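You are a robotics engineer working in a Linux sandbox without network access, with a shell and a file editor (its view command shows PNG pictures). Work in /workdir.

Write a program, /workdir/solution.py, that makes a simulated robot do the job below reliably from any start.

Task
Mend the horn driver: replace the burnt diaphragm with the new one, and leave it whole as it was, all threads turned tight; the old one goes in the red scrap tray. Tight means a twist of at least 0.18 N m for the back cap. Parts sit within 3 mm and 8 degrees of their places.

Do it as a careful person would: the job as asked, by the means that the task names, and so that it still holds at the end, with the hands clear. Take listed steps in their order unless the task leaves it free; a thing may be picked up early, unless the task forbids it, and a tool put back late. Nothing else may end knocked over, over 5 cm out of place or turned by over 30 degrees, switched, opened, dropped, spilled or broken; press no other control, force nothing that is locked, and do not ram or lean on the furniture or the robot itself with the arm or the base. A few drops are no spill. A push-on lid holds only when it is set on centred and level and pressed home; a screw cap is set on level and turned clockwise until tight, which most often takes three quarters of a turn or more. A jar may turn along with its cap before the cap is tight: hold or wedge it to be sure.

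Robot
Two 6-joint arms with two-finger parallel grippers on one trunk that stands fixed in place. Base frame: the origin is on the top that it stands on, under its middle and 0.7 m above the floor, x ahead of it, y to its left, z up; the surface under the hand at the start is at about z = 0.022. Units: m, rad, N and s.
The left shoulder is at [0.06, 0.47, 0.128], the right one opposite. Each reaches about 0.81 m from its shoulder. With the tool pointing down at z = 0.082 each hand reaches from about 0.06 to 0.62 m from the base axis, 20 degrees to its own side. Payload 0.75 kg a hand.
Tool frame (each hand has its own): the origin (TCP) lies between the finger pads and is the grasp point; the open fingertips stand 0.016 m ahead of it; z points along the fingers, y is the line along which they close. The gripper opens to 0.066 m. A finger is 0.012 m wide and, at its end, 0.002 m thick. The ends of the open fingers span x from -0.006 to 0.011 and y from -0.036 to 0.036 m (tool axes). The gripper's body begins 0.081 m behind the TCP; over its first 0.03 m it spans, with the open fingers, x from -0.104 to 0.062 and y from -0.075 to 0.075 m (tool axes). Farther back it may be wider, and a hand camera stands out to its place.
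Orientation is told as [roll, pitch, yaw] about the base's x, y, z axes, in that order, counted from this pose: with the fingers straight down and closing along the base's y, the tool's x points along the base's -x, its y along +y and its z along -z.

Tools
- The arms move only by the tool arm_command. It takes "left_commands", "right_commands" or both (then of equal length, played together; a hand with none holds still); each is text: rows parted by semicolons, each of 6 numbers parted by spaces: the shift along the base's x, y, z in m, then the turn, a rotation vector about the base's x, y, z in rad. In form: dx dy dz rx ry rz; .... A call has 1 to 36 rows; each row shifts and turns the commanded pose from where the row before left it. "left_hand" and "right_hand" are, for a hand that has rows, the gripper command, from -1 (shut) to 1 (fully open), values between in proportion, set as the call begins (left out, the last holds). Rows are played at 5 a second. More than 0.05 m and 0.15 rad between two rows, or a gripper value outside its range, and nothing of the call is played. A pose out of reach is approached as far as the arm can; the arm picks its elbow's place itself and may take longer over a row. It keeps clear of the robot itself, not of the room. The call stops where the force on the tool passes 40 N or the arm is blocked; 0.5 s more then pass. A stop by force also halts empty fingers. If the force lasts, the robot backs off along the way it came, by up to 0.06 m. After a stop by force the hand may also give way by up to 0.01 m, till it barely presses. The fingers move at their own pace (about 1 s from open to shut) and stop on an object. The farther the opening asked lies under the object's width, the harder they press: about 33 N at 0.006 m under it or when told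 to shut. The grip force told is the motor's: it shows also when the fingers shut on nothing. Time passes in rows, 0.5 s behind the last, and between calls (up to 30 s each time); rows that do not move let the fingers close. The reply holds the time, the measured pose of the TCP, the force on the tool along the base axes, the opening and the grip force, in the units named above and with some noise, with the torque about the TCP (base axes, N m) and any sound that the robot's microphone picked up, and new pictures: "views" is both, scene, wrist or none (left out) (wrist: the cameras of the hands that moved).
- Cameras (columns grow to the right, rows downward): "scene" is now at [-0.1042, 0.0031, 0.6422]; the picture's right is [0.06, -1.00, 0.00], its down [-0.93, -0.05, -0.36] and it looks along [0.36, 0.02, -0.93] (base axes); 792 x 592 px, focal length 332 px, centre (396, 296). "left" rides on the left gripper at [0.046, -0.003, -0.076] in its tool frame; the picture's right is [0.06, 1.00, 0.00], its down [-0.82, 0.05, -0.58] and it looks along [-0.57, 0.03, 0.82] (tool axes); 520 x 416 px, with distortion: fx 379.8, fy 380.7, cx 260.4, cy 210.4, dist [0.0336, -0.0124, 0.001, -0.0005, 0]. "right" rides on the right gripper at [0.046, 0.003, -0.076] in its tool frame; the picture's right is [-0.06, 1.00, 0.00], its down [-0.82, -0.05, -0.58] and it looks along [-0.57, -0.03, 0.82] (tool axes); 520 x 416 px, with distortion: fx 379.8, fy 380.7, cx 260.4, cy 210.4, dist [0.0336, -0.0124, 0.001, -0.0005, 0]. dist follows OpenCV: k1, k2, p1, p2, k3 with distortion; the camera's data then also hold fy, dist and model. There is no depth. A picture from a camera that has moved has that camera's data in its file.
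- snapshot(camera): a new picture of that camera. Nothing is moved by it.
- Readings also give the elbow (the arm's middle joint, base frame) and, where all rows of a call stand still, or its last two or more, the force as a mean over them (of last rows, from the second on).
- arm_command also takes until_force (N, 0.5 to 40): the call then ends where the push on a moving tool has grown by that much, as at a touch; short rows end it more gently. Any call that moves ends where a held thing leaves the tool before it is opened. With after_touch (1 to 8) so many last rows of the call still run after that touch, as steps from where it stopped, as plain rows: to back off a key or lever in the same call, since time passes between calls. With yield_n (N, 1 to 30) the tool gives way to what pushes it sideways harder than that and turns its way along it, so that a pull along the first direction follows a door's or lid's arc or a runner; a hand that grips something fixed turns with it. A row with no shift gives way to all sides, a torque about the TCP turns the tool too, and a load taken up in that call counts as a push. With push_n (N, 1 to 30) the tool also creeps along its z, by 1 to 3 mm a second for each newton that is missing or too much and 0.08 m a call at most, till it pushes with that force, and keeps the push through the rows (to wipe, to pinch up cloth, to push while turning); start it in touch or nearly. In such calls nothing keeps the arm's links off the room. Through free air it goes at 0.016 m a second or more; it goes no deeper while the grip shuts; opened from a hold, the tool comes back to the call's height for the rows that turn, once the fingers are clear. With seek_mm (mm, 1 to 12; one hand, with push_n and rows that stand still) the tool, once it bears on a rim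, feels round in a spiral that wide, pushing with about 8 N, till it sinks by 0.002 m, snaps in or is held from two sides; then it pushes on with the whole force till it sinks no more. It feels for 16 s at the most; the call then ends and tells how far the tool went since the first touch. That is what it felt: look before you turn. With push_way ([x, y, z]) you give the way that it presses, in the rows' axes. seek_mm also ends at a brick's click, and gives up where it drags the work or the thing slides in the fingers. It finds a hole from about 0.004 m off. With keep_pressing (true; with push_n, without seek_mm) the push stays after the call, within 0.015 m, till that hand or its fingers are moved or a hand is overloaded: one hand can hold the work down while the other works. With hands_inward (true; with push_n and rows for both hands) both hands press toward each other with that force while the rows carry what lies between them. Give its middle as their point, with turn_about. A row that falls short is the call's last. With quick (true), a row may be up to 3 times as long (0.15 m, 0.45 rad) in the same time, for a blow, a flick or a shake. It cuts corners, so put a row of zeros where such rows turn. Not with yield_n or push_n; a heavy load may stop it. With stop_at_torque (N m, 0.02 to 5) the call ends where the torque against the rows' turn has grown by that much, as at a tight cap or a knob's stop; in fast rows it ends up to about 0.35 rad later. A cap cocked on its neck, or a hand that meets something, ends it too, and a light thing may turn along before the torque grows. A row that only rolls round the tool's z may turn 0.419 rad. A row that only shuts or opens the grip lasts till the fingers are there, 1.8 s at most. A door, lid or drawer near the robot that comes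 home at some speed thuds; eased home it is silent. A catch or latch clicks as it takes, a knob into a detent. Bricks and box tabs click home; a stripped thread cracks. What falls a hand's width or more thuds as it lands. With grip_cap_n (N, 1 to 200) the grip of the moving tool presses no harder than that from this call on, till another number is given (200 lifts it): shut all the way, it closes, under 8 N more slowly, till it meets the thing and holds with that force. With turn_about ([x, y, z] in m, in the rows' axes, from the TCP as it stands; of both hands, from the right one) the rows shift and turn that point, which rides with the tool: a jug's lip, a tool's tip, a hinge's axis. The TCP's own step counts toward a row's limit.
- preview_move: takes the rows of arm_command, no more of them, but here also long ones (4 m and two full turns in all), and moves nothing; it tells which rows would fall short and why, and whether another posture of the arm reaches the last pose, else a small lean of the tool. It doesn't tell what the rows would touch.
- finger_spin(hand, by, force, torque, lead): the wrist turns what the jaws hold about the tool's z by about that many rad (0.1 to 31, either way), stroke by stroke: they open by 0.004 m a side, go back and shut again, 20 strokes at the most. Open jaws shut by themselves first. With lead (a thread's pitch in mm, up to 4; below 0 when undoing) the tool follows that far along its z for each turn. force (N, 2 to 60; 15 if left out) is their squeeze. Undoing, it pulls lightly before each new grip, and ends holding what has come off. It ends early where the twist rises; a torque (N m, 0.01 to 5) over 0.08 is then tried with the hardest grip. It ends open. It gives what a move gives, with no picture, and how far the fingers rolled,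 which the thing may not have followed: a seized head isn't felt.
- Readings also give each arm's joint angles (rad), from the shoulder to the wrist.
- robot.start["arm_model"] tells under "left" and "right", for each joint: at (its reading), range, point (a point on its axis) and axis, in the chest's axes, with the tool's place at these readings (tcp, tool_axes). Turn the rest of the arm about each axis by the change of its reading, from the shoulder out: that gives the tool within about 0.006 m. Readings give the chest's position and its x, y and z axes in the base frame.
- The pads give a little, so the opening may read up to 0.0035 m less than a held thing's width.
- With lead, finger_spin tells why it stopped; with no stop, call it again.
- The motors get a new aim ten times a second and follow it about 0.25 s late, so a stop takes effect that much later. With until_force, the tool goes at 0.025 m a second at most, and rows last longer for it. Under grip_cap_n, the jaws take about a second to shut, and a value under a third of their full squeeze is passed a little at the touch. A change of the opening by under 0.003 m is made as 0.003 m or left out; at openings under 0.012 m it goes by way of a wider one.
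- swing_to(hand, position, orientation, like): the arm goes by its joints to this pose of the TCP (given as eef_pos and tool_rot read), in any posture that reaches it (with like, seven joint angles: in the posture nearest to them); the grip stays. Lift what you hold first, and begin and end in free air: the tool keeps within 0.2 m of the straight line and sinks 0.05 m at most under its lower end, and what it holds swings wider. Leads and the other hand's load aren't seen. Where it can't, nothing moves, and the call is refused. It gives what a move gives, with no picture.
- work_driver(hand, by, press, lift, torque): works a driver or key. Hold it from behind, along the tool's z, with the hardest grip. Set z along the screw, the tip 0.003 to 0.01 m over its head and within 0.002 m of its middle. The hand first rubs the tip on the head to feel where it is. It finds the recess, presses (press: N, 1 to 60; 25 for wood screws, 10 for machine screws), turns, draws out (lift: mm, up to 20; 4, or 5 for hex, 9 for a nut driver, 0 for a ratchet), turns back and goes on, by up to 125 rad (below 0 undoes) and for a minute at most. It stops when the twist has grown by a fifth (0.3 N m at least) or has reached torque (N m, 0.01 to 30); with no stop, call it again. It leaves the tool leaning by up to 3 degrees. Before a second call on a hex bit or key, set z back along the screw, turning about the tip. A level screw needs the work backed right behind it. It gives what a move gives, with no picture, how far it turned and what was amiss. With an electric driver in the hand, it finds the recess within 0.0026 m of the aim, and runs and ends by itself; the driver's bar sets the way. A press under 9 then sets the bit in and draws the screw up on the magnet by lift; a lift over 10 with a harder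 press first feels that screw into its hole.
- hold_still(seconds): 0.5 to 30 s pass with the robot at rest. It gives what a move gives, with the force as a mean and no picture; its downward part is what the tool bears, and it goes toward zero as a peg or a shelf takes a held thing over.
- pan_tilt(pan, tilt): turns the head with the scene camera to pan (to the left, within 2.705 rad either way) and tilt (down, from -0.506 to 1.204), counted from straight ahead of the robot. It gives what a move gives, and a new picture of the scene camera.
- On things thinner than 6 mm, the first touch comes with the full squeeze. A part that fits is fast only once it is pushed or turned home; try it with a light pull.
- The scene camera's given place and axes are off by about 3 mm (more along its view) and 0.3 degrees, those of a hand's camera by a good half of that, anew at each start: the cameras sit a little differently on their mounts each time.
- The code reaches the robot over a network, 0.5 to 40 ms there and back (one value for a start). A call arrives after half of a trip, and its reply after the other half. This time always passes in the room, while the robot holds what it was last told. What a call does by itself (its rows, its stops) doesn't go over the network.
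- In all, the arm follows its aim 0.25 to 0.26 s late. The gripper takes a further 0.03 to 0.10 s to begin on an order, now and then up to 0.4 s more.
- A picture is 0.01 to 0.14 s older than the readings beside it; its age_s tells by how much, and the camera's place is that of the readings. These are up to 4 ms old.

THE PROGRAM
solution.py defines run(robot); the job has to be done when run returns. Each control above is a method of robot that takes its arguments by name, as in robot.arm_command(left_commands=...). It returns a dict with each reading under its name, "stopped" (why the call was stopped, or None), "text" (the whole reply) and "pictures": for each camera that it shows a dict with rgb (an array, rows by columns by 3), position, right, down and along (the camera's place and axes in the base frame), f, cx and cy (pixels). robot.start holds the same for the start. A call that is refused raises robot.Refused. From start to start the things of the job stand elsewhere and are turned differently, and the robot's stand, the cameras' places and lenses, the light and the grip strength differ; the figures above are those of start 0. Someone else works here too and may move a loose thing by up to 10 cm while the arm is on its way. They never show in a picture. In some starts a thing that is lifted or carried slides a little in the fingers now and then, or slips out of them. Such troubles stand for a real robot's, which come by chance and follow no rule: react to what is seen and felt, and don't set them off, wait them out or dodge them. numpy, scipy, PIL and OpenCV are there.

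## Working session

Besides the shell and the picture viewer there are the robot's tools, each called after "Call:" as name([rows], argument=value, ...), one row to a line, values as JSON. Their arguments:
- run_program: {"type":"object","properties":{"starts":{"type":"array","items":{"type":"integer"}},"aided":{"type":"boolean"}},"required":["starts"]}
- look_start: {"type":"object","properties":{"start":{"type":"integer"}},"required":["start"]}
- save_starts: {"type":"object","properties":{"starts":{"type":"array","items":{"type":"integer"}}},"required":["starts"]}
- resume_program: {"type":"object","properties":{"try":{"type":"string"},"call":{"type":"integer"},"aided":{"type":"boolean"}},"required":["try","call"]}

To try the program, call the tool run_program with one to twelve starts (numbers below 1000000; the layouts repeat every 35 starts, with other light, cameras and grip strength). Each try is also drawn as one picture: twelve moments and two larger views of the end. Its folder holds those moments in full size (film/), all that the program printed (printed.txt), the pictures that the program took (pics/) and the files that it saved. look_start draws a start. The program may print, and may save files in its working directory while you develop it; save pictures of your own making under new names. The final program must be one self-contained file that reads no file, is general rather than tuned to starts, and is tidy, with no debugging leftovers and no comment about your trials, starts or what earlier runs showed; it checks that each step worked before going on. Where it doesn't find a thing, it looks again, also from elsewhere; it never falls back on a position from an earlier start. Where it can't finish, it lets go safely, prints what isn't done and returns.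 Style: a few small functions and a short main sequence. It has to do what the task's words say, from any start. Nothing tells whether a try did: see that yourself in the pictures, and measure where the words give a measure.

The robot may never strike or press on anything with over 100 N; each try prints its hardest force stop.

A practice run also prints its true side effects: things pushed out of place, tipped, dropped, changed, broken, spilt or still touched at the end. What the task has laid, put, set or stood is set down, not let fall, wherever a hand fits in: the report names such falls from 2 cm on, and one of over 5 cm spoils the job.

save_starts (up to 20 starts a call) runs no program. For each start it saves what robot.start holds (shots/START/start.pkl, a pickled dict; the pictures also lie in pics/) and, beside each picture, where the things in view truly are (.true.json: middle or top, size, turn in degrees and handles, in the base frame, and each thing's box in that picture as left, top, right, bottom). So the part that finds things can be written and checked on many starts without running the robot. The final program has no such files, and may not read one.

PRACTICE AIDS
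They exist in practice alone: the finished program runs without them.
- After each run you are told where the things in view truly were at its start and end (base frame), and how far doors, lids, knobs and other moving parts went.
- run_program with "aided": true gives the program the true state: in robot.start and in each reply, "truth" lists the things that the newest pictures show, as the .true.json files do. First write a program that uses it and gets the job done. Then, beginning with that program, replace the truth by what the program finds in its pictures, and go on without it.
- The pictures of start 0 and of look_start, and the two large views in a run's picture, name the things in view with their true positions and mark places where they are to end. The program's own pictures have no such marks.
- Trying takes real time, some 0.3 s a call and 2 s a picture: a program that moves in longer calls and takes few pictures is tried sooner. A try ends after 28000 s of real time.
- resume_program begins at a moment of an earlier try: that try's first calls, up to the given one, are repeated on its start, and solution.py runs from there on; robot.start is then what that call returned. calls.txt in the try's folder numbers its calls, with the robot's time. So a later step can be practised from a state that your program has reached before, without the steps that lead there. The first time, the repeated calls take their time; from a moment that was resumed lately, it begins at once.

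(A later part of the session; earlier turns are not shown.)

```bash
cd /workdir && sed -n '861,$p' solution.py
```

```text
        """Look for a part where it was last, then wherever the head sees its like; tells how it lies."""
        last, others = self.pose_of(part), self.others(part)
        score = likeness(self.overview, part) - 0.8 * likeness(self.first_view, part)
        for place in (last, *likely_places(score, last, self.driver, others, 3 + 2 * self.misses), self.driver):
            for found, pose in self.sightings(part, placed(last, place[:3, 3])):
                buried = self.on_driver(pose, 0.01) and pose[2, 3] < part.seat - part.height / 3
                if not buried and all(norm(gap(pose, other)[:2]) > 0.02 for other in others):
                    self.forget(part)
                    self.note(found, pose)
                    return found
        self.misses += 1
        raise Trouble(f"the {part.name} is nowhere to be seen")

    # -- taking and setting down

    def reach_for(self, part):
        """Bring the open fingers round a part by sight; tells the part's pose."""
        pose = self.pose_of(part)
        arm, on_driver = self.arm_for(pose), self.on_driver(pose)

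        def look_from(above, reach):
            goal = grip_pose(part, pose, yaw_of(pose) + turn, pitch, above)
            arm.go_over(goal, 0.15) if above else arm.settle(goal)
            view = self.see_driver(first=reach > 0.01) if on_driver else arm.look()
            if part in self.stack:
                self.see(view, part, pose)
            else:
                self.lying[part.name] = self.see(view, part, pose, reach, depth=0.01, tilt=0.04)
            return self.pose_of(part)

        clear = part.height - part.grip[1] + 0.029
        for _ in range(3):
            planned, (turn, pitch) = pose, self.best_grip(part, pose)
            pose = look_from(clear + 0.04, 0.025)
            if norm(gap(pose, planned)[:2]) < 0.006 and abs(gap(pose, planned)[5]) < 0.2:
                break
        self.tried.append(grip_pose(part, pose, yaw_of(pose) + turn, pitch))
        if self.room(carried(self.tried[-1], HAND), part).min() < -0.025:
            raise Trouble(f"there is no room for the hand at the {part.name}")
        for above in (clear, clear) if part.tilt else (clear, 0):
            pose = look_from(above, 0.004)
        arm.settle(grip_pose(part, pose, yaw_of(pose) + turn, pitch))
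        return pose

    def take(self, part, pose):
        self.arm.grip(GRIP)
        if not self.gripping(part):
            raise Trouble(f"missed the {part.name}")
        self.forget(part)
        self.part, self.held, self.tried = part, inv(self.arm.pose) @ pose, []

    def pick(self, part):
        """Grip a part and lift it clear; on the driver, a light pull first tells whether it is free."""
        if part is CAP and self.screwed:
            self.unscrew()
        pose = self.reach_for(part)
        self.take(part, pose)
        for height in (0.008, PIN_TOP + 0.007 - pose[2, 3]) if self.on_driver(pose) else (0.03,):
            self.arm.lift(height)
            if self.arm.load > 10:
                self.screwed = part is CAP and self.on_driver(pose)
                self.let_go(pose)
                raise Trouble(f"the {part.name} is stuck")
        if not part.tilt:
            self.check_hold(self.arm.look())

    def carry(self, place):
        """Bring the part in hand, level, to just above a place, turned so that the hand has room there."""
        usual = self.arm.work_yaw(frame(place)) + yaw_of(self.in_hand()) - self.arm.yaw()
        yaw = max(usual + TURNS, key=lambda yaw: self.merit(self.part, upright(*place, yaw) @ inv(self.held)) - 0.002 * abs(yaw - usual))
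        goal = upright(*place, yaw) @ inv(self.held)
        self.arm.go_over(frame((0, 0, 0.03)) @ goal, PIN_TOP + 0.018 + goal[2, 3] - place[2])

    def lower(self, pose, pace=0.005):
        self.arm.move(frame((0, 0, -0.001)) @ pose @ inv(self.held), pace)

    def let_go(self, pose):
        """Lower the part in hand to this pose, open and rise."""
        part, self.part = self.part, None
        self.lying[part.name] = pose
        self.lower(pose)
        self.arm.grip(min(part.width + 0.014, OPEN))
        self.arm.lift(0.035)
        self.arm.grip(OPEN)

    def set_down(self, part, place):
        self.let_go(upright(*place, yaw_of(self.in_hand())))
        self.lying[part.name] = self.see(self.arm.look(), part, self.lying[part.name], 0.01, depth=0.01, tilt=0.04)

    def set_aside(self, part):
        self.pick(part)
        spot = self.free_spot()
        self.carry(spot)
        self.check_hold(self.arm.look())
        self.set_down(part, spot)

    def scrap(self, part):
        self.pick(part)
        self.carry(carried(self.tray, (0, 0, TRAY_FLOOR)))
        view = self.arm.look()
        self.check_hold(view)
        tray, match = fit_tray(self.past_hand(view), self.tray)
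        if match < 0.7:
            raise Trouble("the scrap tray is not where it was")
        self.set_down(part, carried(tray, (0, 0, TRAY_FLOOR)))

    # -- putting together

    def line_up(self, target):
        """Hold the part just above the pins, straight over its seat."""
        hover = placed(target, (*target[:2, 3], PIN_TOP + 0.006))
        for _ in range(5):
            self.arm.settle(hover @ inv(self.held))
            self.check_hold(self.see_driver())
            miss = gap(hover, self.in_hand())
            if norm(miss[:2]) < 0.0008 and abs(miss[5]) < 0.02:
                return

    def slide_on(self, target):
        """Lower the part onto its seat; tells whether it got past the tips of the pins."""
        for _ in range(2):
            self.lower(target, 0.003)
            self.check_hold(self.see_driver())
            height = self.in_hand()[2, 3]
            if not target[2, 3] + 0.002 < height < PIN_TOP - 0.002:
                break
        return height < PIN_TOP - 0.002

    def seat(self, part):
        self.pick(part)
        arm = self.arm
        turn = yaw_of(self.driver) if part.period else arm.work_yaw(self.driver) + yaw_of(self.in_hand()) - arm.yaw()
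        target = upright(*self.driver[:2, 3], part.seat, turn)
        arm.go_over(upright(*self.driver[:2, 3], 0.1, turn) @ inv(self.held), 0.12)
        self.check_hold(self.see_driver(first=True))
        for _ in range(4):
            self.line_up(target)
            if self.slide_on(target):
                break
            arm.lift(0.012)
        else:
            raise Trouble(f"the {part.name} does not go on")
        self.part = None
        self.stack.add(part)
        arm.grip(OPEN)
        arm.lift(0.025)
        pose = self.see(self.see_driver(), part, target, tilt=0.05)
        self.note(part, pose)
        if part not in self.stack:
            raise Trouble(f"the {part.name} does not sit right")

    # -- the thread

    def cap_height(self, guess):
        return self.see(self.see_driver(), CAP, self.driver @ upright(z=guess))[2, 3]

    def over_cap(self, wrist):
        """Bring the open fingers over the cap with the wrist wound up; tells the yaw and the height of the cap's rim."""
        arm = self.use(self.right)
        height = self.see(self.over_driver(), CAP, self.driver @ upright(z=(CAP_HOME + CAP.seat) / 2))[2, 3]
        arm.roll(wrist)
        yaw = arm.yaw()
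        arm.settle(grip_pose(CAP, self.driver @ upright(z=height), yaw, above=0.025), 3)
        return yaw, height

    def take_cap(self, yaw, height):
        """Grip the cap on the driver's axis; tells the height of its rim."""
        height = self.cap_height(height)
        self.arm.settle(grip_pose(CAP, self.driver @ upright(z=height), yaw))
        self.arm.grip(GRIP)
        if not self.gripping(CAP):
            raise Trouble("missed the back cap")
        return height

    def unscrew(self):
        """Turn the cap, stroke by stroke, until its height tells that the thread has run out."""
        arm = self.use(self.right)
        yaw, height = self.over_cap(-STROKE / 2)
        for _ in range(8):
            height = self.take_cap(yaw, height)
            to_go = (CAP.seat - height) / LEAD
            arm.roll(np.clip(to_go + 2, 1, STROKE))
            arm.grip(OPEN)
            if to_go < STROKE - 1:
                self.screwed = False
                return arm.lift(0.02)
            arm.roll(-STROKE)
        raise Trouble("the back cap does not come loose")

    def tighten_stroke(self, free):
        """One stroke, fast for the angle that is surely free and then feeling for the stop; tells whether it came."""
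        arm = self.arm
        arm.bear(0.002)
        if free > 0.3:
            arm.roll(-free, -free * LEAD, stop_at_torque=0.3)
        for _ in range(70):
            if arm.torque > TIGHT or arm.wrist(arm.pose) < 0.15 - STROKE / 2:
                break
            arm.roll(-0.12 if arm.torque < TIGHT / 2 else -0.05)
        tight = arm.torque > TIGHT
        if tight and arm.torque < TIGHT + 0.15:
            arm.roll(-0.06)
        arm.bear(0)
        arm.grip(OPEN)
        return tight

    def screw_on(self, cap):
        if not self.screwed:
            self.seat(cap)
        yaw, height = self.over_cap(STROKE / 2)
        for _ in range(7):
            height = self.take_cap(yaw, height)
            self.screwed = height < CAP.seat - 0.001
            if self.tighten_stroke(min((height - CAP_HOME) / LEAD - 1.5, STROKE)):
                if self.cap_height(height) < CAP_HOME + 0.0015:
                    return
                break
            self.arm.roll(STROKE / 2 - self.arm.wrist(self.arm.pose))
        self.set_aside(cap)
        raise Trouble("the back cap does not screw down")

    # -- when something goes wrong

    def turn_up(self, part, upright_part):
        """Lean the tool with a tumbled part and set it down as near to upright as there is room; from its rim it settles."""
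        self.pick(part)
        arm, spot = self.arm, frame(self.free_spot())
        if part.tilt == np.pi:
            self.held = self.held @ upright(yaw=arm.yaw() - yaw_of(self.in_hand()))

        def goal(tilt, yaw):
            roll_back = 0.025 * tilt * (tilt < 1)
            middle = spot @ upright(yaw=yaw) @ frame((roll_back, 0, tumbled(upright_part, tilt).middle), (0, tilt - part.tilt, 0))
            return middle @ upright(z=-part.middle) @ inv(self.held)

        def merit(way):
            return self.merit(part, goal(*way)) - 0.01 * way[0] + (carried(goal(*way), HAND[HAND[:, 2] < -0.02])[:, 2].min() > 0.01)

        sideways = arm.easy_yaw(spot) + TURNS[abs(np.sin(TURNS)) > 0.5]
        tilts = (0.3, 0.5, 0.7) if upright_part is CAP else (0.55, 0.9)
        way = max(product((*tilts, np.pi / 2, part.tilt), sideways), key=merit)
        arm.go_over(frame((0, 0, 0.01)) @ goal(*way), 0.14)
        arm.grip(GRIP, force=2.5)
        self.let_go(frame((0, 0, -0.003)) @ goal(*way) @ self.held)
        self.lying[part.name] = spot @ upright(yaw=way[1])

    def regain(self, part):
        """Find a part again after a mishap, and stand it up if it has tumbled."""
        for _ in range(6):
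            self.survey()
            self.arm_for(self.pose_of(part))
            self.over_driver()
            found = self.find(part)
            if found is part:
                return
            self.turn_up(found, part)
        raise Trouble(f"the {part.name} does not come upright")

    def free_hand(self):
        """Empty the hand: a part that is still in it is set down on the bench."""
        if self.part and self.gripping(self.part):
            spot = self.free_spot()
            self.carry(spot)
            self.let_go(upright(*spot, yaw_of(self.in_hand())))
        elif self.part:
            self.lying[self.part.name], self.part = self.in_hand(), None
        self.arm.grip(OPEN)

    def attempt(self, step, part):
        """Do a step; after a mishap, take stock and try again. Tells whether it was done."""
        for again in range(TRIES):
            try:
                if self.driver is None:
                    self.survey()
                elif again:
                    self.free_hand()
                    self.regain(part)
                step(part)
                return True
            except Trouble as trouble:
                print(f"{part.name}: {trouble}")
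        return False

    def clear_hands(self):
        for step in (self.free_hand, self.left.park, self.right.park):
            try:
                step()
            except Trouble as trouble:
                print(f"While clearing the hands: {trouble}")


def run(robot):
    job = Job(robot)
    steps = [("take the back cap off", job.set_aside, CAP),
             ("take the clamp ring off", job.set_aside, RING),
             ("put the burnt diaphragm in the scrap tray", job.scrap, BURNT),
             ("fit the new diaphragm", job.seat, NEW),
             ("put the clamp ring back", job.seat, RING),
             ("screw the back cap on tight", job.screw_on, CAP)]
    while steps and job.attempt(*steps[0][1:]):
        print("Done:", steps.pop(0)[0])
    job.clear_hands()
    for name, _, _ in steps:
        print("Not done:", name)
```

Call:
run_program(starts=[124,125,126,127,128,129,130,131,132,133,134,158])

```text
start 124: the program ran to its end; ended at 908 s after 615 calls; force stops 0; side effects: none; picture: runs/034_start124/film.png
truly, at the start (base frame, m): new diaphragm middle [0.1, 0.121, 0.01], turned -96.0 degrees; back cap middle [0.14, -0.05, 0.067], turned -90.0 degrees; scrap top [0.058, -0.25, 0.004], turned -88.0 degrees; subwoofer cabinet middle [0.407, -0.373, 0.109], turned -54.0 degrees; new four-inch woofer middle [0.31, 0.45, 0.024], turned -90.0 degrees; insulating tape middle [0.43, 0.52, 0.01], turned -90.0 degrees; pink repair ticket middle [0.29, -0.338, 0.001], its own corners [[0.301, -0.302, 0.0], [0.252, -0.337, 0.0], [0.279, -0.374, 0.0], [0.327, -0.339, 0.0]], 100% lying open; black rubber strip middle [0.248, -0.349, 0.002], turned -89.0 degrees; blue cable hank middle [0.433, 0.256, 0.062], turned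 -90.0 degrees; sanding block middle [0.45, 0.605, 0.015], turned 0.0 degrees; red speaker wire middle [0.409, -0.246, 0.024]; black speaker wire middle [0.409, -0.242, 0.024]; hand brush middle [0.615, 0.522, 0.039], turned -90.0 degrees; screw dish middle [0.29, 0.585, 0.01], turned -90.0 degrees; radio cord middle [0.585, 0.384, 0.013]; portable radio middle [0.365, 0.196, 0.057], turned -90.0 degrees
truly, at the end (base frame, m): new diaphragm middle [0.14, -0.05, 0.059], turned -90.0 degrees; back cap middle [0.14, -0.05, 0.067], turned 77.0 degrees; burnt diaphragm middle [0.057, -0.25, 0.009], turned -122.0 degrees; scrap top [0.058, -0.25, 0.004], turned -88.0 degrees; radio tone knob middle [0.341, 0.156, 0.106], turned to 0.0 degrees (shut 0.0, open 270.0); radio tuning knob middle [0.341, 0.133, 0.106], turned to 0.0 degrees (shut 0.0, open 270.0); radio volume knob middle [0.341, 0.11, 0.106], turned to 0.0 degrees (shut 0.0, open 270.0); red scrap tray middle [0.058, -0.25, 0.013], turned -88.0 degrees; black rubber strip middle [0.248, -0.349, 0.002], turned -89.0 degrees; white parts tray middle [0.069, 0.163, 0.007], turned -96.0 degrees; portable radio middle [0.365, 0.196, 0.057], turned -90.0 degrees; pink repair ticket middle [0.29, -0.338, 0.001], its own corners [[0.301, -0.302, 0.0], [0.252, -0.337, 0.0], [0.279, -0.374, 0.0], [0.327, -0.339, 0.0]], 100% lying open; subwoofer cabinet middle [0.407, -0.373, 0.109], turned -54.0 degrees; horn driver magnet middle [0.14, -0.05, 0.036], turned -90.0 degrees; blue cable hank middle [0.433, 0.256, 0.062], turned -90.0 degrees; black speaker wire middle [0.409, -0.242, 0.024]
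truly, parts that move: radio tone knob turns from 0 (shut) to 270 (open) degrees: 0 at the start, 0 to 0 on the way, 0 at the end; radio tuning knob turns from 0 (shut) to 270 (open) degrees: 0 at the start, 0 to 0 on the way, 0 at the end; radio volume knob turns from 0 (shut) to 270 (open) degrees: 0 at the start, 0 to 0 on the way, 0 at the end; right bench drawer slides from 0 (shut) to 280 (open) mm: 0 at the start, 0 to 0 on the way, 0 at the end; left bench drawer slides from 0 (shut) to 280 (open) mm: 0 at the start, 0 to 0 on the way, 0 at the end
back cap: stopped in row 5 (right hand): the held thing left the tool; the commanded pose is now the measured one
back cap: the back cap is not where it should be
back cap: the hand is blocked
back cap: the back cap is not where it should be
Done: take the back cap off
Done: take the clamp ring off
Done: put the burnt diaphragm in the scrap tray
Done: fit the new diaphragm
Done: put the clamp ring back
Done: screw the back cap on tight

start 125: the program ran to its end; ended at 553 s after 391 calls; force stops 0; side effects: none; picture: runs/034_start125/film.png
truly, at the start (base frame, m): new diaphragm middle [0.185, 0.189, 0.01], turned -54.0 degrees; back cap middle [0.14, -0.05, 0.067], turned -90.0 degrees; scrap top [0.125, -0.246, 0.004], turned -119.0 degrees; radio volume knob middle [0.341, 0.11, 0.106], turned to 0.0 degrees (shut 0.0, open 270.0); radio tuning knob middle [0.341, 0.133, 0.106], turned to 0.0 degrees (shut 0.0, open 270.0); radio tone knob middle [0.341, 0.156, 0.106], turned to 0.0 degrees (shut 0.0, open 270.0); amplifier board middle [0.356, -0.003, 0.066], turned -90.0 degrees; blue amplifier lead middle [0.401, 0.009, 0.054]; three-inch woofer middle [0.399, -0.056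, 0.067], turned -78.0 degrees; small transformer middle [0.468, -0.007, 0.063], turned -132.0 degrees; terminal tag middle [0.364, -0.082, 0.051], turned -40.0 degrees; square speaker box middle [0.405, -0.047, 0.026], turned -90.0 degrees; portable radio middle [0.365, 0.196, 0.057], turned -90.0 degrees; short cream wire middle [0.409, -0.099, 0.051], turned -90.0 degrees; red crocodile clip middle [0.482, -0.046, 0.053], turned 118.0 degrees; white crocodile clip middle [0.483, -0.071, 0.053], turned -82.0 degrees
truly, at the end (base frame, m): new diaphragm middle [0.14, -0.05, 0.059], turned -90.0 degrees; back cap middle [0.14, -0.05, 0.067], turned 3.0 degrees; burnt diaphragm middle [0.123, -0.247, 0.009], turned -138.0 degrees; scrap top [0.125, -0.246, 0.004], turned -119.0 degrees; radio tone knob middle [0.341, 0.156, 0.106], turned to 0.0 degrees (shut 0.0, open 270.0); radio tuning knob middle [0.341, 0.133, 0.106], turned to 0.0 degrees (shut 0.0, open 270.0); red scrap tray middle [0.125, -0.246, 0.013], turned -119.0 degrees; white parts tray middle [0.134, 0.199, 0.007], turned -54.0 degrees; radio volume knob middle [0.341, 0.11, 0.106], turned to 0.0 degrees (shut 0.0, open 270.0); black rubber strip middle [0.248, -0.349, 0.002], turned -89.0 degrees; portable radio middle [0.365, 0.196, 0.057], turned -90.0 degrees; pink repair ticket middle [0.29, -0.338, 0.001], its own corners [[0.301, -0.302, 0.0], [0.252, -0.337, 0.0], [0.279, -0.374, 0.0], [0.327, -0.339, 0.0]], 100% lying open; subwoofer cabinet middle [0.407, -0.373, 0.109], turned -54.0 degrees; blue cable hank middle [0.433, 0.256, 0.062], turned -90.0 degrees; horn driver magnet middle [0.14, -0.05, 0.036], turned -90.0 degrees; new four-inch woofer middle [0.31, 0.45, 0.024], turned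 -90.0 degrees
truly, parts that move: radio volume knob turns from 0 (shut) to 270 (open) degrees: 0 at the start, 0 to 0 on the way, 0 at the end; radio tuning knob turns from 0 (shut) to 270 (open) degrees: 0 at the start, 0 to 0 on the way, 0 at the end; radio tone knob turns from 0 (shut) to 270 (open) degrees: 0 at the start, 0 to 0 on the way, 0 at the end; right bench drawer slides from 0 (shut) to 280 (open) mm: 0 at the start, 0 to 0 on the way, 0 at the end; left bench drawer slides from 0 (shut) to 280 (open) mm: 0 at the start, 0 to 0 on the way, 0 at the end
Done: take the back cap off
Done: take the clamp ring off
Done: put the burnt diaphragm in the scrap tray
new diaphragm: the new diaphragm is not where it should be
Done: fit the new diaphragm
Done: put the clamp ring back
Done: screw the back cap on tight

start 126: the program ran to its end; ended at 514 s after 362 calls; force stops 0; side effects: none; picture: runs/034_start126/film.png
truly, at the start (base frame, m): new diaphragm middle [0.204, 0.083, 0.01], turned -97.0 degrees; back cap middle [0.14, -0.05, 0.067], turned -90.0 degrees; scrap top [0.151, -0.271, 0.004], turned -64.0 degrees; radio volume knob middle [0.341, 0.11, 0.106], turned to 0.0 degrees (shut 0.0, open 270.0); radio tuning knob middle [0.341, 0.133, 0.106], turned to 0.0 degrees (shut 0.0, open 270.0); amplifier board middle [0.356, -0.003, 0.066], turned -90.0 degrees; radio tone knob middle [0.341, 0.156, 0.106], turned to 0.0 degrees (shut 0.0, open 270.0); three-inch woofer middle [0.399, -0.056, 0.067], turned -78.0 degrees; blue amplifier lead middle [0.401, 0.009, 0.054]; terminal tag middle [0.364, -0.082, 0.051], turned -40.0 degrees; subwoofer cabinet middle [0.407, -0.373, 0.109], turned -54.0 degrees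; square speaker box middle [0.405, -0.047, 0.026], turned -90.0 degrees; short cream wire middle [0.409, -0.099, 0.051], turned -90.0 degrees; small transformer middle [0.468, -0.007, 0.063], turned -132.0 degrees; horn driver magnet middle [0.14, -0.05, 0.036], turned -90.0 degrees; red crocodile clip middle [0.482, -0.046, 0.053], turned 118.0 degrees
truly, at the end (base frame, m): new diaphragm middle [0.14, -0.05, 0.059], turned -90.0 degrees; back cap middle [0.14, -0.05, 0.067], turned 3.0 degrees; burnt diaphragm middle [0.152, -0.273, 0.009], turned -146.0 degrees; scrap top [0.151, -0.271, 0.004], turned -64.0 degrees; radio tone knob middle [0.341, 0.156, 0.106], turned to 0.0 degrees (shut 0.0, open 270.0); red scrap tray middle [0.151, -0.271, 0.013], turned -64.0 degrees; radio tuning knob middle [0.341, 0.133, 0.106], turned to 0.0 degrees (shut 0.0, open 270.0); radio volume knob middle [0.341, 0.11, 0.106], turned to 0.0 degrees (shut 0.0, open 270.0); black rubber strip middle [0.248, -0.349, 0.002], turned -89.0 degrees; white parts tray middle [0.174, 0.125, 0.007], turned -97.0 degrees; portable radio middle [0.365, 0.196, 0.057], turned -90.0 degrees; pink repair ticket middle [0.29, -0.338, 0.001], its own corners [[0.301, -0.302, 0.0], [0.252, -0.337, 0.0], [0.279, -0.374, 0.0], [0.327, -0.339, 0.0]], 100% lying open; subwoofer cabinet middle [0.407, -0.373, 0.109], turned -54.0 degrees; horn driver magnet middle [0.14, -0.05, 0.036], turned -90.0 degrees; blue cable hank middle [0.433, 0.256, 0.062], turned -90.0 degrees; terminal tag middle [0.364, -0.082, 0.051], turned -40.0 degrees
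truly, parts that move: radio volume knob turns from 0 (shut) to 270 (open) degrees: 0 at the start, 0 to 0 on the way, 0 at the end; radio tuning knob turns from 0 (shut) to 270 (open) degrees: 0 at the start, 0 to 0 on the way, 0 at the end; radio tone knob turns from 0 (shut) to 270 (open) degrees: 0 at the start, 0 to 0 on the way, 0 at the end; right bench drawer slides from 0 (shut) to 280 (open) mm: 0 at the start, 0 to 0 on the way, 0 at the end
Done: take the back cap off
Done: take the clamp ring off
Done: put the burnt diaphragm in the scrap tray
Done: fit the new diaphragm
Done: put the clamp ring back
Done: screw the back cap on tight

start 127: the program ran to its end; ended at 980 s after 674 calls; force stops 0; side effects: none; picture: runs/034_start127/film.png
truly, at the start (base frame, m): new diaphragm middle [0.129, 0.141, 0.01], turned -77.0 degrees; back cap middle [0.14, -0.05, 0.067], turned -90.0 degrees; scrap top [0.091, -0.223, 0.004], turned -63.0 degrees; subwoofer cabinet middle [0.407, -0.373, 0.109], turned -54.0 degrees; radio volume knob middle [0.341, 0.11, 0.106], turned to 0.0 degrees (shut 0.0, open 270.0); amplifier board middle [0.356, -0.003, 0.066], turned -90.0 degrees; radio tuning knob middle [0.341, 0.133, 0.106], turned to 0.0 degrees (shut 0.0, open 270.0); three-inch woofer middle [0.399, -0.056, 0.067], turned -78.0 degrees; radio tone knob middle [0.341, 0.156, 0.106], turned to 0.0 degrees (shut 0.0, open 270.0); blue amplifier lead middle [0.401, 0.009, 0.054]; terminal tag middle [0.364, -0.082, 0.051], turned -40.0 degrees; square speaker box middle [0.405, -0.047, 0.026], turned -90.0 degrees; small transformer middle [0.468, -0.007, 0.063], turned -132.0 degrees; horn driver magnet middle [0.14, -0.05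, 0.036], turned -90.0 degrees; pink repair ticket middle [0.29, -0.338, 0.001], its own corners [[0.301, -0.302, 0.0], [0.252, -0.337, 0.0], [0.279, -0.374, 0.0], [0.327, -0.339, 0.0]], 100% lying open; red crocodile clip middle [0.482, -0.046, 0.053], turned 118.0 degrees
truly, at the end (base frame, m): new diaphragm middle [0.14, -0.05, 0.059], turned -90.0 degrees; back cap middle [0.14, -0.05, 0.067], turned 36.0 degrees; burnt diaphragm middle [0.091, -0.222, 0.009], turned -128.0 degrees; scrap top [0.089, -0.224, 0.004], turned -62.0 degrees; radio tone knob middle [0.341, 0.156, 0.106], turned to 0.0 degrees (shut 0.0, open 270.0); radio tuning knob middle [0.341, 0.133, 0.106], turned to 0.0 degrees (shut 0.0, open 270.0); radio volume knob middle [0.341, 0.11, 0.106], turned to 0.0 degrees (shut 0.0, open 270.0); red scrap tray middle [0.089, -0.224, 0.013], turned -62.0 degrees; white parts tray middle [0.086, 0.17, 0.007], turned -77.0 degrees; black rubber strip middle [0.248, -0.349, 0.002], turned -89.0 degrees; portable radio middle [0.365, 0.196, 0.057], turned -90.0 degrees; pink repair ticket middle [0.29, -0.338, 0.001], its own corners [[0.301, -0.302, 0.0], [0.252, -0.337, 0.0], [0.279, -0.374, 0.0], [0.327, -0.339, 0.0]], 100% lying open; subwoofer cabinet middle [0.407, -0.373, 0.109], turned -54.0 degrees; horn driver magnet middle [0.14, -0.05, 0.036], turned -90.0 degrees; blue cable hank middle [0.433, 0.256, 0.062], turned -90.0 degrees; terminal tag middle [0.364, -0.082, 0.051], turned -40.0 degrees
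truly, parts that move: radio volume knob turns from 0 (shut) to 270 (open) degrees: 0 at the start, 0 to 0 on the way, 0 at the end; radio tuning knob turns from 0 (shut) to 270 (open) degrees: 0 at the start, 0 to 0 on the way, 0 at the end; radio tone knob turns from 0 (shut) to 270 (open) degrees: 0 at the start, 0 to 0 on the way, 0 at the end; right bench drawer slides from 0 (shut) to 280 (open) mm: 0 at the start, 0 to 0 on the way, 0 at the end; left bench drawer slides from 0 (shut) to 280 (open) mm: 0 at the start, 0 to 0 on the way, 0 at the end
back cap: stopped in row 5 (right hand): the held thing left the tool; the commanded pose is now the measured one
back cap: stopped in row 7 (right hand): the held thing left the tool; the commanded pose is now the measured one
Done: take the back cap off
Done: take the clamp ring off
Done: put the burnt diaphragm in the scrap tray
new diaphragm: stopped in row 4 (left hand): the held thing left the tool; the commanded pose is now the measured one
new diaphragm: the driver is not where it was
new diaphragm: the driver is not where it was
Done: fit the new diaphragm
Done: put the clamp ring back
Done: screw the back cap on tight

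start 128: the program ran to its end; ended at 548 s after 389 calls; force stops 0; side effects: none; picture: runs/034_start128/film.png
truly, at the start (base frame, m): new diaphragm middle [0.201, 0.099, 0.01], turned -88.0 degrees; back cap middle [0.14, -0.05, 0.067], turned -90.0 degrees; scrap top [0.11, -0.265, 0.004], turned -83.0 degrees; radio volume knob middle [0.341, 0.11, 0.106], turned to 0.0 degrees (shut 0.0, open 270.0); radio tuning knob middle [0.341, 0.133, 0.106], turned to 0.0 degrees (shut 0.0, open 270.0); amplifier board middle [0.356, -0.003, 0.066], turned -90.0 degrees; radio tone knob middle [0.341, 0.156, 0.106], turned to 0.0 degrees (shut 0.0, open 270.0); blue amplifier lead middle [0.401, 0.009, 0.054]; three-inch woofer middle [0.399, -0.056, 0.067], turned -78.0 degrees; terminal tag middle [0.364, -0.082, 0.051], turned -40.0 degrees; square speaker box middle [0.405, -0.047, 0.026], turned -90.0 degrees; short cream wire middle [0.409, -0.099, 0.051], turned -90.0 degrees; small transformer middle [0.468, -0.007, 0.063], turned -132.0 degrees; horn driver magnet middle [0.14, -0.05, 0.036], turned -90.0 degrees; portable radio middle [0.365, 0.196, 0.057], turned -90.0 degrees; red crocodile clip middle [0.482, -0.046, 0.053], turned 118.0 degrees
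truly, at the end (base frame, m): new diaphragm middle [0.14, -0.05, 0.059], turned -90.0 degrees; clamp ring middle [0.14, -0.05, 0.068], turned -90.0 degrees; back cap middle [0.14, -0.05, 0.067], turned -11.0 degrees; burnt diaphragm middle [0.113, -0.266, 0.009], turned -137.0 degrees; scrap top [0.11, -0.265, 0.004], turned -83.0 degrees; radio tone knob middle [0.341, 0.156, 0.106], turned to 0.0 degrees (shut 0.0, open 270.0); radio tuning knob middle [0.341, 0.133, 0.106], turned to 0.0 degrees (shut 0.0, open 270.0); red scrap tray middle [0.11, -0.265, 0.013], turned -83.0 degrees; radio volume knob middle [0.341, 0.11, 0.106], turned to 0.0 degrees (shut 0.0, open 270.0); white parts tray middle [0.165, 0.136, 0.007], turned -88.0 degrees; black rubber strip middle [0.248, -0.349, 0.002], turned -89.0 degrees; portable radio middle [0.365, 0.196, 0.057], turned -90.0 degrees; pink repair ticket middle [0.29, -0.338, 0.001], its own corners [[0.301, -0.302, 0.0], [0.253, -0.337, 0.0], [0.279, -0.374, 0.0], [0.327, -0.339, 0.0]], 100% lying open; subwoofer cabinet middle [0.407, -0.373, 0.109], turned -54.0 degrees; horn driver magnet middle [0.14, -0.05, 0.036], turned -90.0 degrees; blue cable hank middle [0.433, 0.256, 0.062], turned -90.0 degrees
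truly, parts that move: radio volume knob turns from 0 (shut) to 270 (open) degrees: 0 at the start, 0 to 0 on the way, 0 at the end; radio tuning knob turns from 0 (shut) to 270 (open) degrees: 0 at the start, 0 to 0 on the way, 0 at the end; radio tone knob turns from 0 (shut) to 270 (open) degrees: 0 at the start, 0 to 0 on the way, 0 at the end; left bench drawer slides from 0 (shut) to 280 (open) mm: 0 at the start, 0 to 0 on the way, 0 at the end; right bench drawer slides from 0 (shut) to 280 (open) mm: 0 at the start, 0 to 0 on the way, 0 at the end
Done: take the back cap off
Done: take the clamp ring off
Done: put the burnt diaphragm in the scrap tray
Done: fit the new diaphragm
Done: put the clamp ring back
Done: screw the back cap on tight

start 129: the program ran to its end; ended at 609 s after 417 calls; force stops 0; side effects: none; picture: runs/034_start129/film.png
truly, at the start (base frame, m): new diaphragm middle [0.162, 0.165, 0.01], turned -72.0 degrees; back cap middle [0.14, -0.05, 0.067], turned -90.0 degrees; scrap top [0.147, -0.235, 0.004], turned -82.0 degrees; subwoofer cabinet middle [0.407, -0.373, 0.109], turned -54.0 degrees; radio volume knob middle [0.341, 0.11, 0.106], turned to 0.0 degrees (shut 0.0, open 270.0); radio tuning knob middle [0.341, 0.133, 0.106], turned to 0.0 degrees (shut 0.0, open 270.0); radio tone knob middle [0.341, 0.156, 0.106], turned to 0.0 degrees (shut 0.0, open 270.0); amplifier board middle [0.356, -0.003, 0.066], turned -90.0 degrees; radio mode slider middle [0.34, 0.195, 0.104], slid to 0.0 (shut 0.0, open 0.012); red speaker wire middle [0.409, -0.246, 0.024]; black speaker wire middle [0.409, -0.242, 0.024]; blue amplifier lead middle [0.401, 0.009, 0.054]; three-inch woofer middle [0.399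, -0.056, 0.067], turned -78.0 degrees; pink repair ticket middle [0.29, -0.338, 0.001], its own corners [[0.301, -0.302, 0.0], [0.252, -0.337, 0.0], [0.279, -0.374, 0.0], [0.327, -0.339, 0.0]], 100% lying open; terminal tag middle [0.364, -0.082, 0.051], turned -40.0 degrees; portable radio middle [0.365, 0.196, 0.057], turned -90.0 degrees
truly, at the end (base frame, m): new diaphragm middle [0.14, -0.051, 0.059], turned -91.0 degrees; back cap middle [0.14, -0.05, 0.067], turned 22.0 degrees; burnt diaphragm middle [0.149, -0.234, 0.009], turned -144.0 degrees; scrap top [0.147, -0.235, 0.004], turned -82.0 degrees; radio tone knob middle [0.341, 0.156, 0.106], turned to 0.0 degrees (shut 0.0, open 270.0); radio tuning knob middle [0.341, 0.133, 0.106], turned to 0.0 degrees (shut 0.0, open 270.0); red scrap tray middle [0.147, -0.235, 0.013], turned -82.0 degrees; white parts tray middle [0.117, 0.191, 0.007], turned -72.0 degrees; radio volume knob middle [0.341, 0.11, 0.106], turned to 0.0 degrees (shut 0.0, open 270.0); black rubber strip middle [0.248, -0.349, 0.002], turned -89.0 degrees; portable radio middle [0.365, 0.196, 0.057], turned -90.0 degrees; pink repair ticket middle [0.29, -0.338, 0.001], its own corners [[0.301, -0.302, 0.0], [0.252, -0.337, 0.0], [0.279, -0.374, 0.0], [0.327, -0.339, 0.0]], 100% lying open; subwoofer cabinet middle [0.407, -0.373, 0.109], turned -54.0 degrees; blue cable hank middle [0.433, 0.256, 0.062], turned -90.0 degrees; horn driver magnet middle [0.14, -0.05, 0.036], turned -90.0 degrees; new four-inch woofer middle [0.31, 0.45, 0.024], turned -90.0 degrees
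truly, parts that move: radio volume knob turns from 0 (shut) to 270 (open) degrees: 0 at the start, 0 to 0 on the way, 0 at the end; radio tuning knob turns from 0 (shut) to 270 (open) degrees: 0 at the start, 0 to 0 on the way, 0 at the end; radio tone knob turns from 0 (shut) to 270 (open) degrees: 0 at the start, 0 to 0 on the way, 0 at the end; radio mode slider slides from 0 (shut) to 12 (open) mm: 0 at the start, 0 to 0 on the way, 0 at the end; right bench drawer slides from 0 (shut) to 280 (open) mm: 0 at the start, 0 to 0 on the way, 0 at the end; left bench drawer slides from 0 (shut) to 280 (open) mm: 0 at the start, 0 to 0 on the way, 0 at the end
Done: take the back cap off
Done: take the clamp ring off
Done: put the burnt diaphragm in the scrap tray
Done: fit the new diaphragm
Done: put the clamp ring back
back cap: stopped in row 6 (right hand): the held thing left the tool; the commanded pose is now the measured one
Done: screw the back cap on tight

start 130: the program ran to its end; ended at 560 s after 387 calls; force stops 0; side effects: none; picture: runs/034_start130/film.png
truly, at the start (base frame, m): new diaphragm middle [0.154, 0.158, 0.01], turned -93.0 degrees; back cap middle [0.14, -0.05, 0.067], turned -90.0 degrees; scrap top [0.059, -0.232, 0.004], turned -96.0 degrees; radio volume knob middle [0.341, 0.11, 0.106], turned to 0.0 degrees (shut 0.0, open 270.0); radio tuning knob middle [0.341, 0.133, 0.106], turned to 0.0 degrees (shut 0.0, open 270.0); radio tone knob middle [0.341, 0.156, 0.106], turned to 0.0 degrees (shut 0.0, open 270.0); amplifier board middle [0.356, -0.003, 0.066], turned -90.0 degrees; blue amplifier lead middle [0.401, 0.009, 0.054]; three-inch woofer middle [0.399, -0.056, 0.067], turned -78.0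 degrees; small transformer middle [0.468, -0.007, 0.063], turned -132.0 degrees; terminal tag middle [0.364, -0.082, 0.051], turned -40.0 degrees; square speaker box middle [0.405, -0.047, 0.026], turned -90.0 degrees; portable radio middle [0.365, 0.196, 0.057], turned -90.0 degrees; short cream wire middle [0.409, -0.099, 0.051], turned -90.0 degrees; red crocodile clip middle [0.482, -0.046, 0.053], turned 118.0 degrees; white crocodile clip middle [0.483, -0.071, 0.053], turned -82.0 degrees
truly, at the end (base frame, m): new diaphragm middle [0.14, -0.05, 0.059], turned -90.0 degrees; back cap middle [0.14, -0.05, 0.067], turned 109.0 degrees; burnt diaphragm middle [0.061, -0.231, 0.009], turned -122.0 degrees; scrap top [0.059, -0.232, 0.004], turned -96.0 degrees; radio tone knob middle [0.341, 0.156, 0.106], turned to 0.0 degrees (shut 0.0, open 270.0); radio tuning knob middle [0.341, 0.133, 0.106], turned to 0.0 degrees (shut 0.0, open 270.0); radio volume knob middle [0.341, 0.11, 0.106], turned to 0.0 degrees (shut 0.0, open 270.0); white parts tray middle [0.121, 0.198, 0.007], turned -93.0 degrees; red scrap tray middle [0.059, -0.232, 0.013], turned -96.0 degrees; black rubber strip middle [0.248, -0.349, 0.002], turned -89.0 degrees; pink repair ticket middle [0.29, -0.338, 0.001], its own corners [[0.301, -0.302, 0.0], [0.252, -0.337, 0.0], [0.279, -0.374, 0.0], [0.327, -0.339, 0.0]], 100% lying open; portable radio middle [0.365, 0.196, 0.057], turned -90.0 degrees; subwoofer cabinet middle [0.407, -0.373, 0.109], turned -54.0 degrees; blue cable hank middle [0.433, 0.256, 0.062], turned -90.0 degrees; horn driver magnet middle [0.14, -0.05, 0.036], turned -90.0 degrees; black speaker wire middle [0.409, -0.242, 0.024]
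truly, parts that move: radio volume knob turns from 0 (shut) to 270 (open) degrees: 0 at the start, 0 to 0 on the way, 0 at the end; radio tuning knob turns from 0 (shut) to 270 (open) degrees: 0 at the start, 0 to 0 on the way, 0 at the end; radio tone knob turns from 0 (shut) to 270 (open) degrees: 0 at the start, 0 to 0 on the way, 0 at the end; right bench drawer slides from 0 (shut) to 280 (open) mm: 0 at the start, 0 to 0 on the way, 0 at the end; left bench drawer slides from 0 (shut) to 280 (open) mm: 0 at the start, 0 to 0 on the way, 0 at the end
Done: take the back cap off
Done: take the clamp ring off
Done: put the burnt diaphragm in the scrap tray
new diaphragm: the new diaphragm is not where it should be
Done: fit the new diaphragm
Done: put the clamp ring back
Done: screw the back cap on tight

start 131: the program ran to its end; ended at 535 s after 376 calls; force stops 0; side effects: none; picture: runs/034_start131/film.png
truly, at the start (base frame, m): new diaphragm middle [0.122, 0.141, 0.01], turned -120.0 degrees; back cap middle [0.14, -0.05, 0.067], turned -90.0 degrees; scrap top [0.089, -0.246, 0.004], turned -128.0 degrees; radio volume knob middle [0.341, 0.11, 0.106], turned to 0.0 degrees (shut 0.0, open 270.0); amplifier board middle [0.356, -0.003, 0.066], turned -90.0 degrees; radio tuning knob middle [0.341, 0.133, 0.106], turned to 0.0 degrees (shut 0.0, open 270.0); three-inch woofer middle [0.399, -0.056, 0.067], turned -78.0 degrees; radio tone knob middle [0.341, 0.156, 0.106], turned to 0.0 degrees (shut 0.0, open 270.0); blue amplifier lead middle [0.401, 0.009, 0.054]; terminal tag middle [0.364, -0.082, 0.051], turned -40.0 degrees; short cream wire middle [0.409, -0.099, 0.051], turned -90.0 degrees; square speaker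 box middle [0.405, -0.047, 0.026], turned -90.0 degrees; small transformer middle [0.468, -0.007, 0.063], turned -132.0 degrees; subwoofer cabinet middle [0.407, -0.373, 0.109], turned -54.0 degrees; horn driver magnet middle [0.14, -0.05, 0.036], turned -90.0 degrees; red crocodile clip middle [0.482, -0.046, 0.053], turned 118.0 degrees
truly, at the end (base frame, m): new diaphragm middle [0.14, -0.05, 0.059], turned -90.0 degrees; clamp ring middle [0.141, -0.05, 0.068], turned -90.0 degrees; back cap middle [0.14, -0.05, 0.067], turned 5.0 degrees; burnt diaphragm middle [0.088, -0.246, 0.009], turned -129.0 degrees; scrap top [0.089, -0.246, 0.004], turned -128.0 degrees; radio tone knob middle [0.341, 0.156, 0.106], turned to 0.0 degrees (shut 0.0, open 270.0); radio tuning knob middle [0.341, 0.133, 0.106], turned to 0.0 degrees (shut 0.0, open 270.0); radio volume knob middle [0.341, 0.11, 0.106], turned to 0.0 degrees (shut 0.0, open 270.0); red scrap tray middle [0.089, -0.246, 0.013], turned -128.0 degrees; white parts tray middle [0.11, 0.191, 0.007], turned -120.0 degrees; black rubber strip middle [0.248, -0.349, 0.002], turned -89.0 degrees; portable radio middle [0.365, 0.196, 0.057], turned -90.0 degrees; pink repair ticket middle [0.29, -0.338, 0.001], its own corners [[0.301, -0.302, 0.0], [0.252, -0.337, 0.0], [0.279, -0.374, 0.0], [0.327, -0.339, 0.0]], 100% lying open; subwoofer cabinet middle [0.407, -0.373, 0.109], turned -54.0 degrees; blue cable hank middle [0.433, 0.256, 0.062], turned -90.0 degrees; horn driver magnet middle [0.14, -0.05, 0.036], turned -90.0 degrees
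truly, parts that move: radio volume knob turns from 0 (shut) to 270 (open) degrees: 0 at the start, 0 to 0 on the way, 0 at the end; radio tuning knob turns from 0 (shut) to 270 (open) degrees: 0 at the start, 0 to 0 on the way, 0 at the end; radio tone knob turns from 0 (shut) to 270 (open) degrees: 0 at the start, 0 to 0 on the way, 0 at the end; left bench drawer slides from 0 (shut) to 280 (open) mm: 0 at the start, 0 to 0 on the way, 0 at the end; right bench drawer slides from 0 (shut) to 280 (open) mm: 0 at the start, 0 to 0 on the way, 0 at the end
Done: take the back cap off
Done: take the clamp ring off
Done: put the burnt diaphragm in the scrap tray
Done: fit the new diaphragm
Done: put the clamp ring back
Done: screw the back cap on tight

start 132: the program ran to its end; ended at 559 s after 388 calls; force stops 0; side effects: none; picture: runs/034_start132/film.png
truly, at the start (base frame, m): new diaphragm middle [0.105, 0.128, 0.01], turned -103.0 degrees; back cap middle [0.14, -0.05, 0.067], turned -90.0 degrees; scrap top [0.149, -0.261, 0.004], turned -123.0 degrees; radio volume knob middle [0.341, 0.11, 0.106], turned to 0.0 degrees (shut 0.0, open 270.0); radio tuning knob middle [0.341, 0.133, 0.106], turned to 0.0 degrees (shut 0.0, open 270.0); amplifier board middle [0.356, -0.003, 0.066], turned -90.0 degrees; radio tone knob middle [0.341, 0.156, 0.106], turned to 0.0 degrees (shut 0.0, open 270.0); three-inch woofer middle [0.399, -0.056, 0.067], turned -78.0 degrees; blue amplifier lead middle [0.401, 0.009, 0.054]; subwoofer cabinet middle [0.407, -0.373, 0.109], turned -54.0 degrees; short cream wire middle [0.409, -0.099, 0.051], turned -90.0 degrees; square speaker box middle [0.405, -0.047, 0.026], turned -90.0 degrees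; small transformer middle [0.468, -0.007, 0.063], turned -132.0 degrees; horn driver magnet middle [0.14, -0.05, 0.036], turned -90.0 degrees; red crocodile clip middle [0.482, -0.046, 0.053], turned 118.0 degrees; portable radio middle [0.365, 0.196, 0.057], turned -90.0 degrees
truly, at the end (base frame, m): new diaphragm middle [0.14, -0.049, 0.059], turned -90.0 degrees; back cap middle [0.14, -0.05, 0.067], turned 164.0 degrees; burnt diaphragm middle [0.151, -0.261, 0.009], turned -146.0 degrees; scrap top [0.149, -0.261, 0.004], turned -123.0 degrees; radio tone knob middle [0.341, 0.156, 0.106], turned to 0.0 degrees (shut 0.0, open 270.0); red scrap tray middle [0.149, -0.261, 0.013], turned -123.0 degrees; radio tuning knob middle [0.341, 0.133, 0.106], turned to 0.0 degrees (shut 0.0, open 270.0); radio volume knob middle [0.341, 0.11, 0.106], turned to 0.0 degrees (shut 0.0, open 270.0); white parts tray middle [0.079, 0.173, 0.007], turned -103.0 degrees; black rubber strip middle [0.248, -0.349, 0.002], turned -89.0 degrees; portable radio middle [0.365, 0.196, 0.057], turned -90.0 degrees; pink repair ticket middle [0.29, -0.338, 0.001], its own corners [[0.301, -0.302, 0.0], [0.252, -0.337, 0.0], [0.279, -0.374, 0.0], [0.327, -0.339, 0.0]], 100% lying open; subwoofer cabinet middle [0.407, -0.373, 0.109], turned -54.0 degrees; blue cable hank middle [0.433, 0.256, 0.062], turned -90.0 degrees; horn driver magnet middle [0.14, -0.05, 0.036], turned -90.0 degrees; new four-inch woofer middle [0.31, 0.45, 0.024], turned -90.0 degrees
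truly, parts that move: radio volume knob turns from 0 (shut) to 270 (open) degrees: 0 at the start, 0 to 0 on the way, 0 at the end; radio tuning knob turns from 0 (shut) to 270 (open) degrees: 0 at the start, 0 to 0 on the way, 0 at the end; radio tone knob turns from 0 (shut) to 270 (open) degrees: 0 at the start, 0 to 0 on the way, 0 at the end; right bench drawer slides from 0 (shut) to 280 (open) mm: 0 at the start, 0 to 0 on the way, 0 at the end; left bench drawer slides from 0 (shut) to 280 (open) mm: 0 at the start, 0 to 0 on the way, 0 at the end
Done: take the back cap off
Done: take the clamp ring off
Done: put the burnt diaphragm in the scrap tray
new diaphragm: the new diaphragm is not where it should be
Done: fit the new diaphragm
Done: put the clamp ring back
Done: screw the back cap on tight

start 133: the program ran to its end; ended at 525 s after 363 calls; force stops 0; side effects: none; picture: runs/034_start133/film.png
truly, at the start (base frame, m): new diaphragm middle [0.118, 0.151, 0.01], turned -107.0 degrees; back cap middle [0.14, -0.05, 0.067], turned -90.0 degrees; scrap top [0.072, -0.197, 0.004], turned -90.0 degrees; radio volume knob middle [0.341, 0.11, 0.106], turned to 0.0 degrees (shut 0.0, open 270.0); subwoofer cabinet middle [0.407, -0.373, 0.109], turned -54.0 degrees; radio tuning knob middle [0.341, 0.133, 0.106], turned to 0.0 degrees (shut 0.0, open 270.0); amplifier board middle [0.356, -0.003, 0.066], turned -90.0 degrees; radio tone knob middle [0.341, 0.156, 0.106], turned to 0.0 degrees (shut 0.0, open 270.0); blue amplifier lead middle [0.401, 0.009, 0.054]; three-inch woofer middle [0.399, -0.056, 0.067], turned -78.0 degrees; terminal tag middle [0.364, -0.082, 0.051], turned -40.0 degrees; square speaker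 box middle [0.405, -0.047, 0.026], turned -90.0 degrees; small transformer middle [0.468, -0.007, 0.063], turned -132.0 degrees; black flat screwdriver middle [0.483, -0.526, 0.029], turned -83.0 degrees; portable radio middle [0.365, 0.196, 0.057], turned -90.0 degrees; horn driver magnet middle [0.14, -0.05, 0.036], turned -90.0 degrees
truly, at the end (base frame, m): new diaphragm middle [0.14, -0.053, 0.059], turned -93.0 degrees; clamp ring middle [0.14, -0.054, 0.068], turned -94.0 degrees; back cap middle [0.14, -0.053, 0.067], turned -19.0 degrees; burnt diaphragm middle [0.072, -0.198, 0.009], turned -128.0 degrees; scrap top [0.072, -0.197, 0.004], turned -90.0 degrees; radio tone knob middle [0.341, 0.156, 0.106], turned to 0.0 degrees (shut 0.0, open 270.0); radio tuning knob middle [0.341, 0.133, 0.106], turned to 0.0 degrees (shut 0.0, open 270.0); white parts tray middle [0.095, 0.197, 0.007], turned -107.0 degrees; radio volume knob middle [0.341, 0.11, 0.106], turned to 0.0 degrees (shut 0.0, open 270.0); red scrap tray middle [0.072, -0.197, 0.013], turned -90.0 degrees; black rubber strip middle [0.248, -0.349, 0.002], turned -89.0 degrees; portable radio middle [0.365, 0.196, 0.057], turned -90.0 degrees; pink repair ticket middle [0.29, -0.338, 0.001], its own corners [[0.301, -0.302, 0.0], [0.252, -0.337, 0.0], [0.279, -0.374, 0.0], [0.327, -0.339, 0.0]], 100% lying open; subwoofer cabinet middle [0.407, -0.373, 0.109], turned -54.0 degrees; horn driver magnet middle [0.14, -0.053, 0.036], turned -94.0 degrees; blue cable hank middle [0.433, 0.256, 0.062], turned -90.0 degrees
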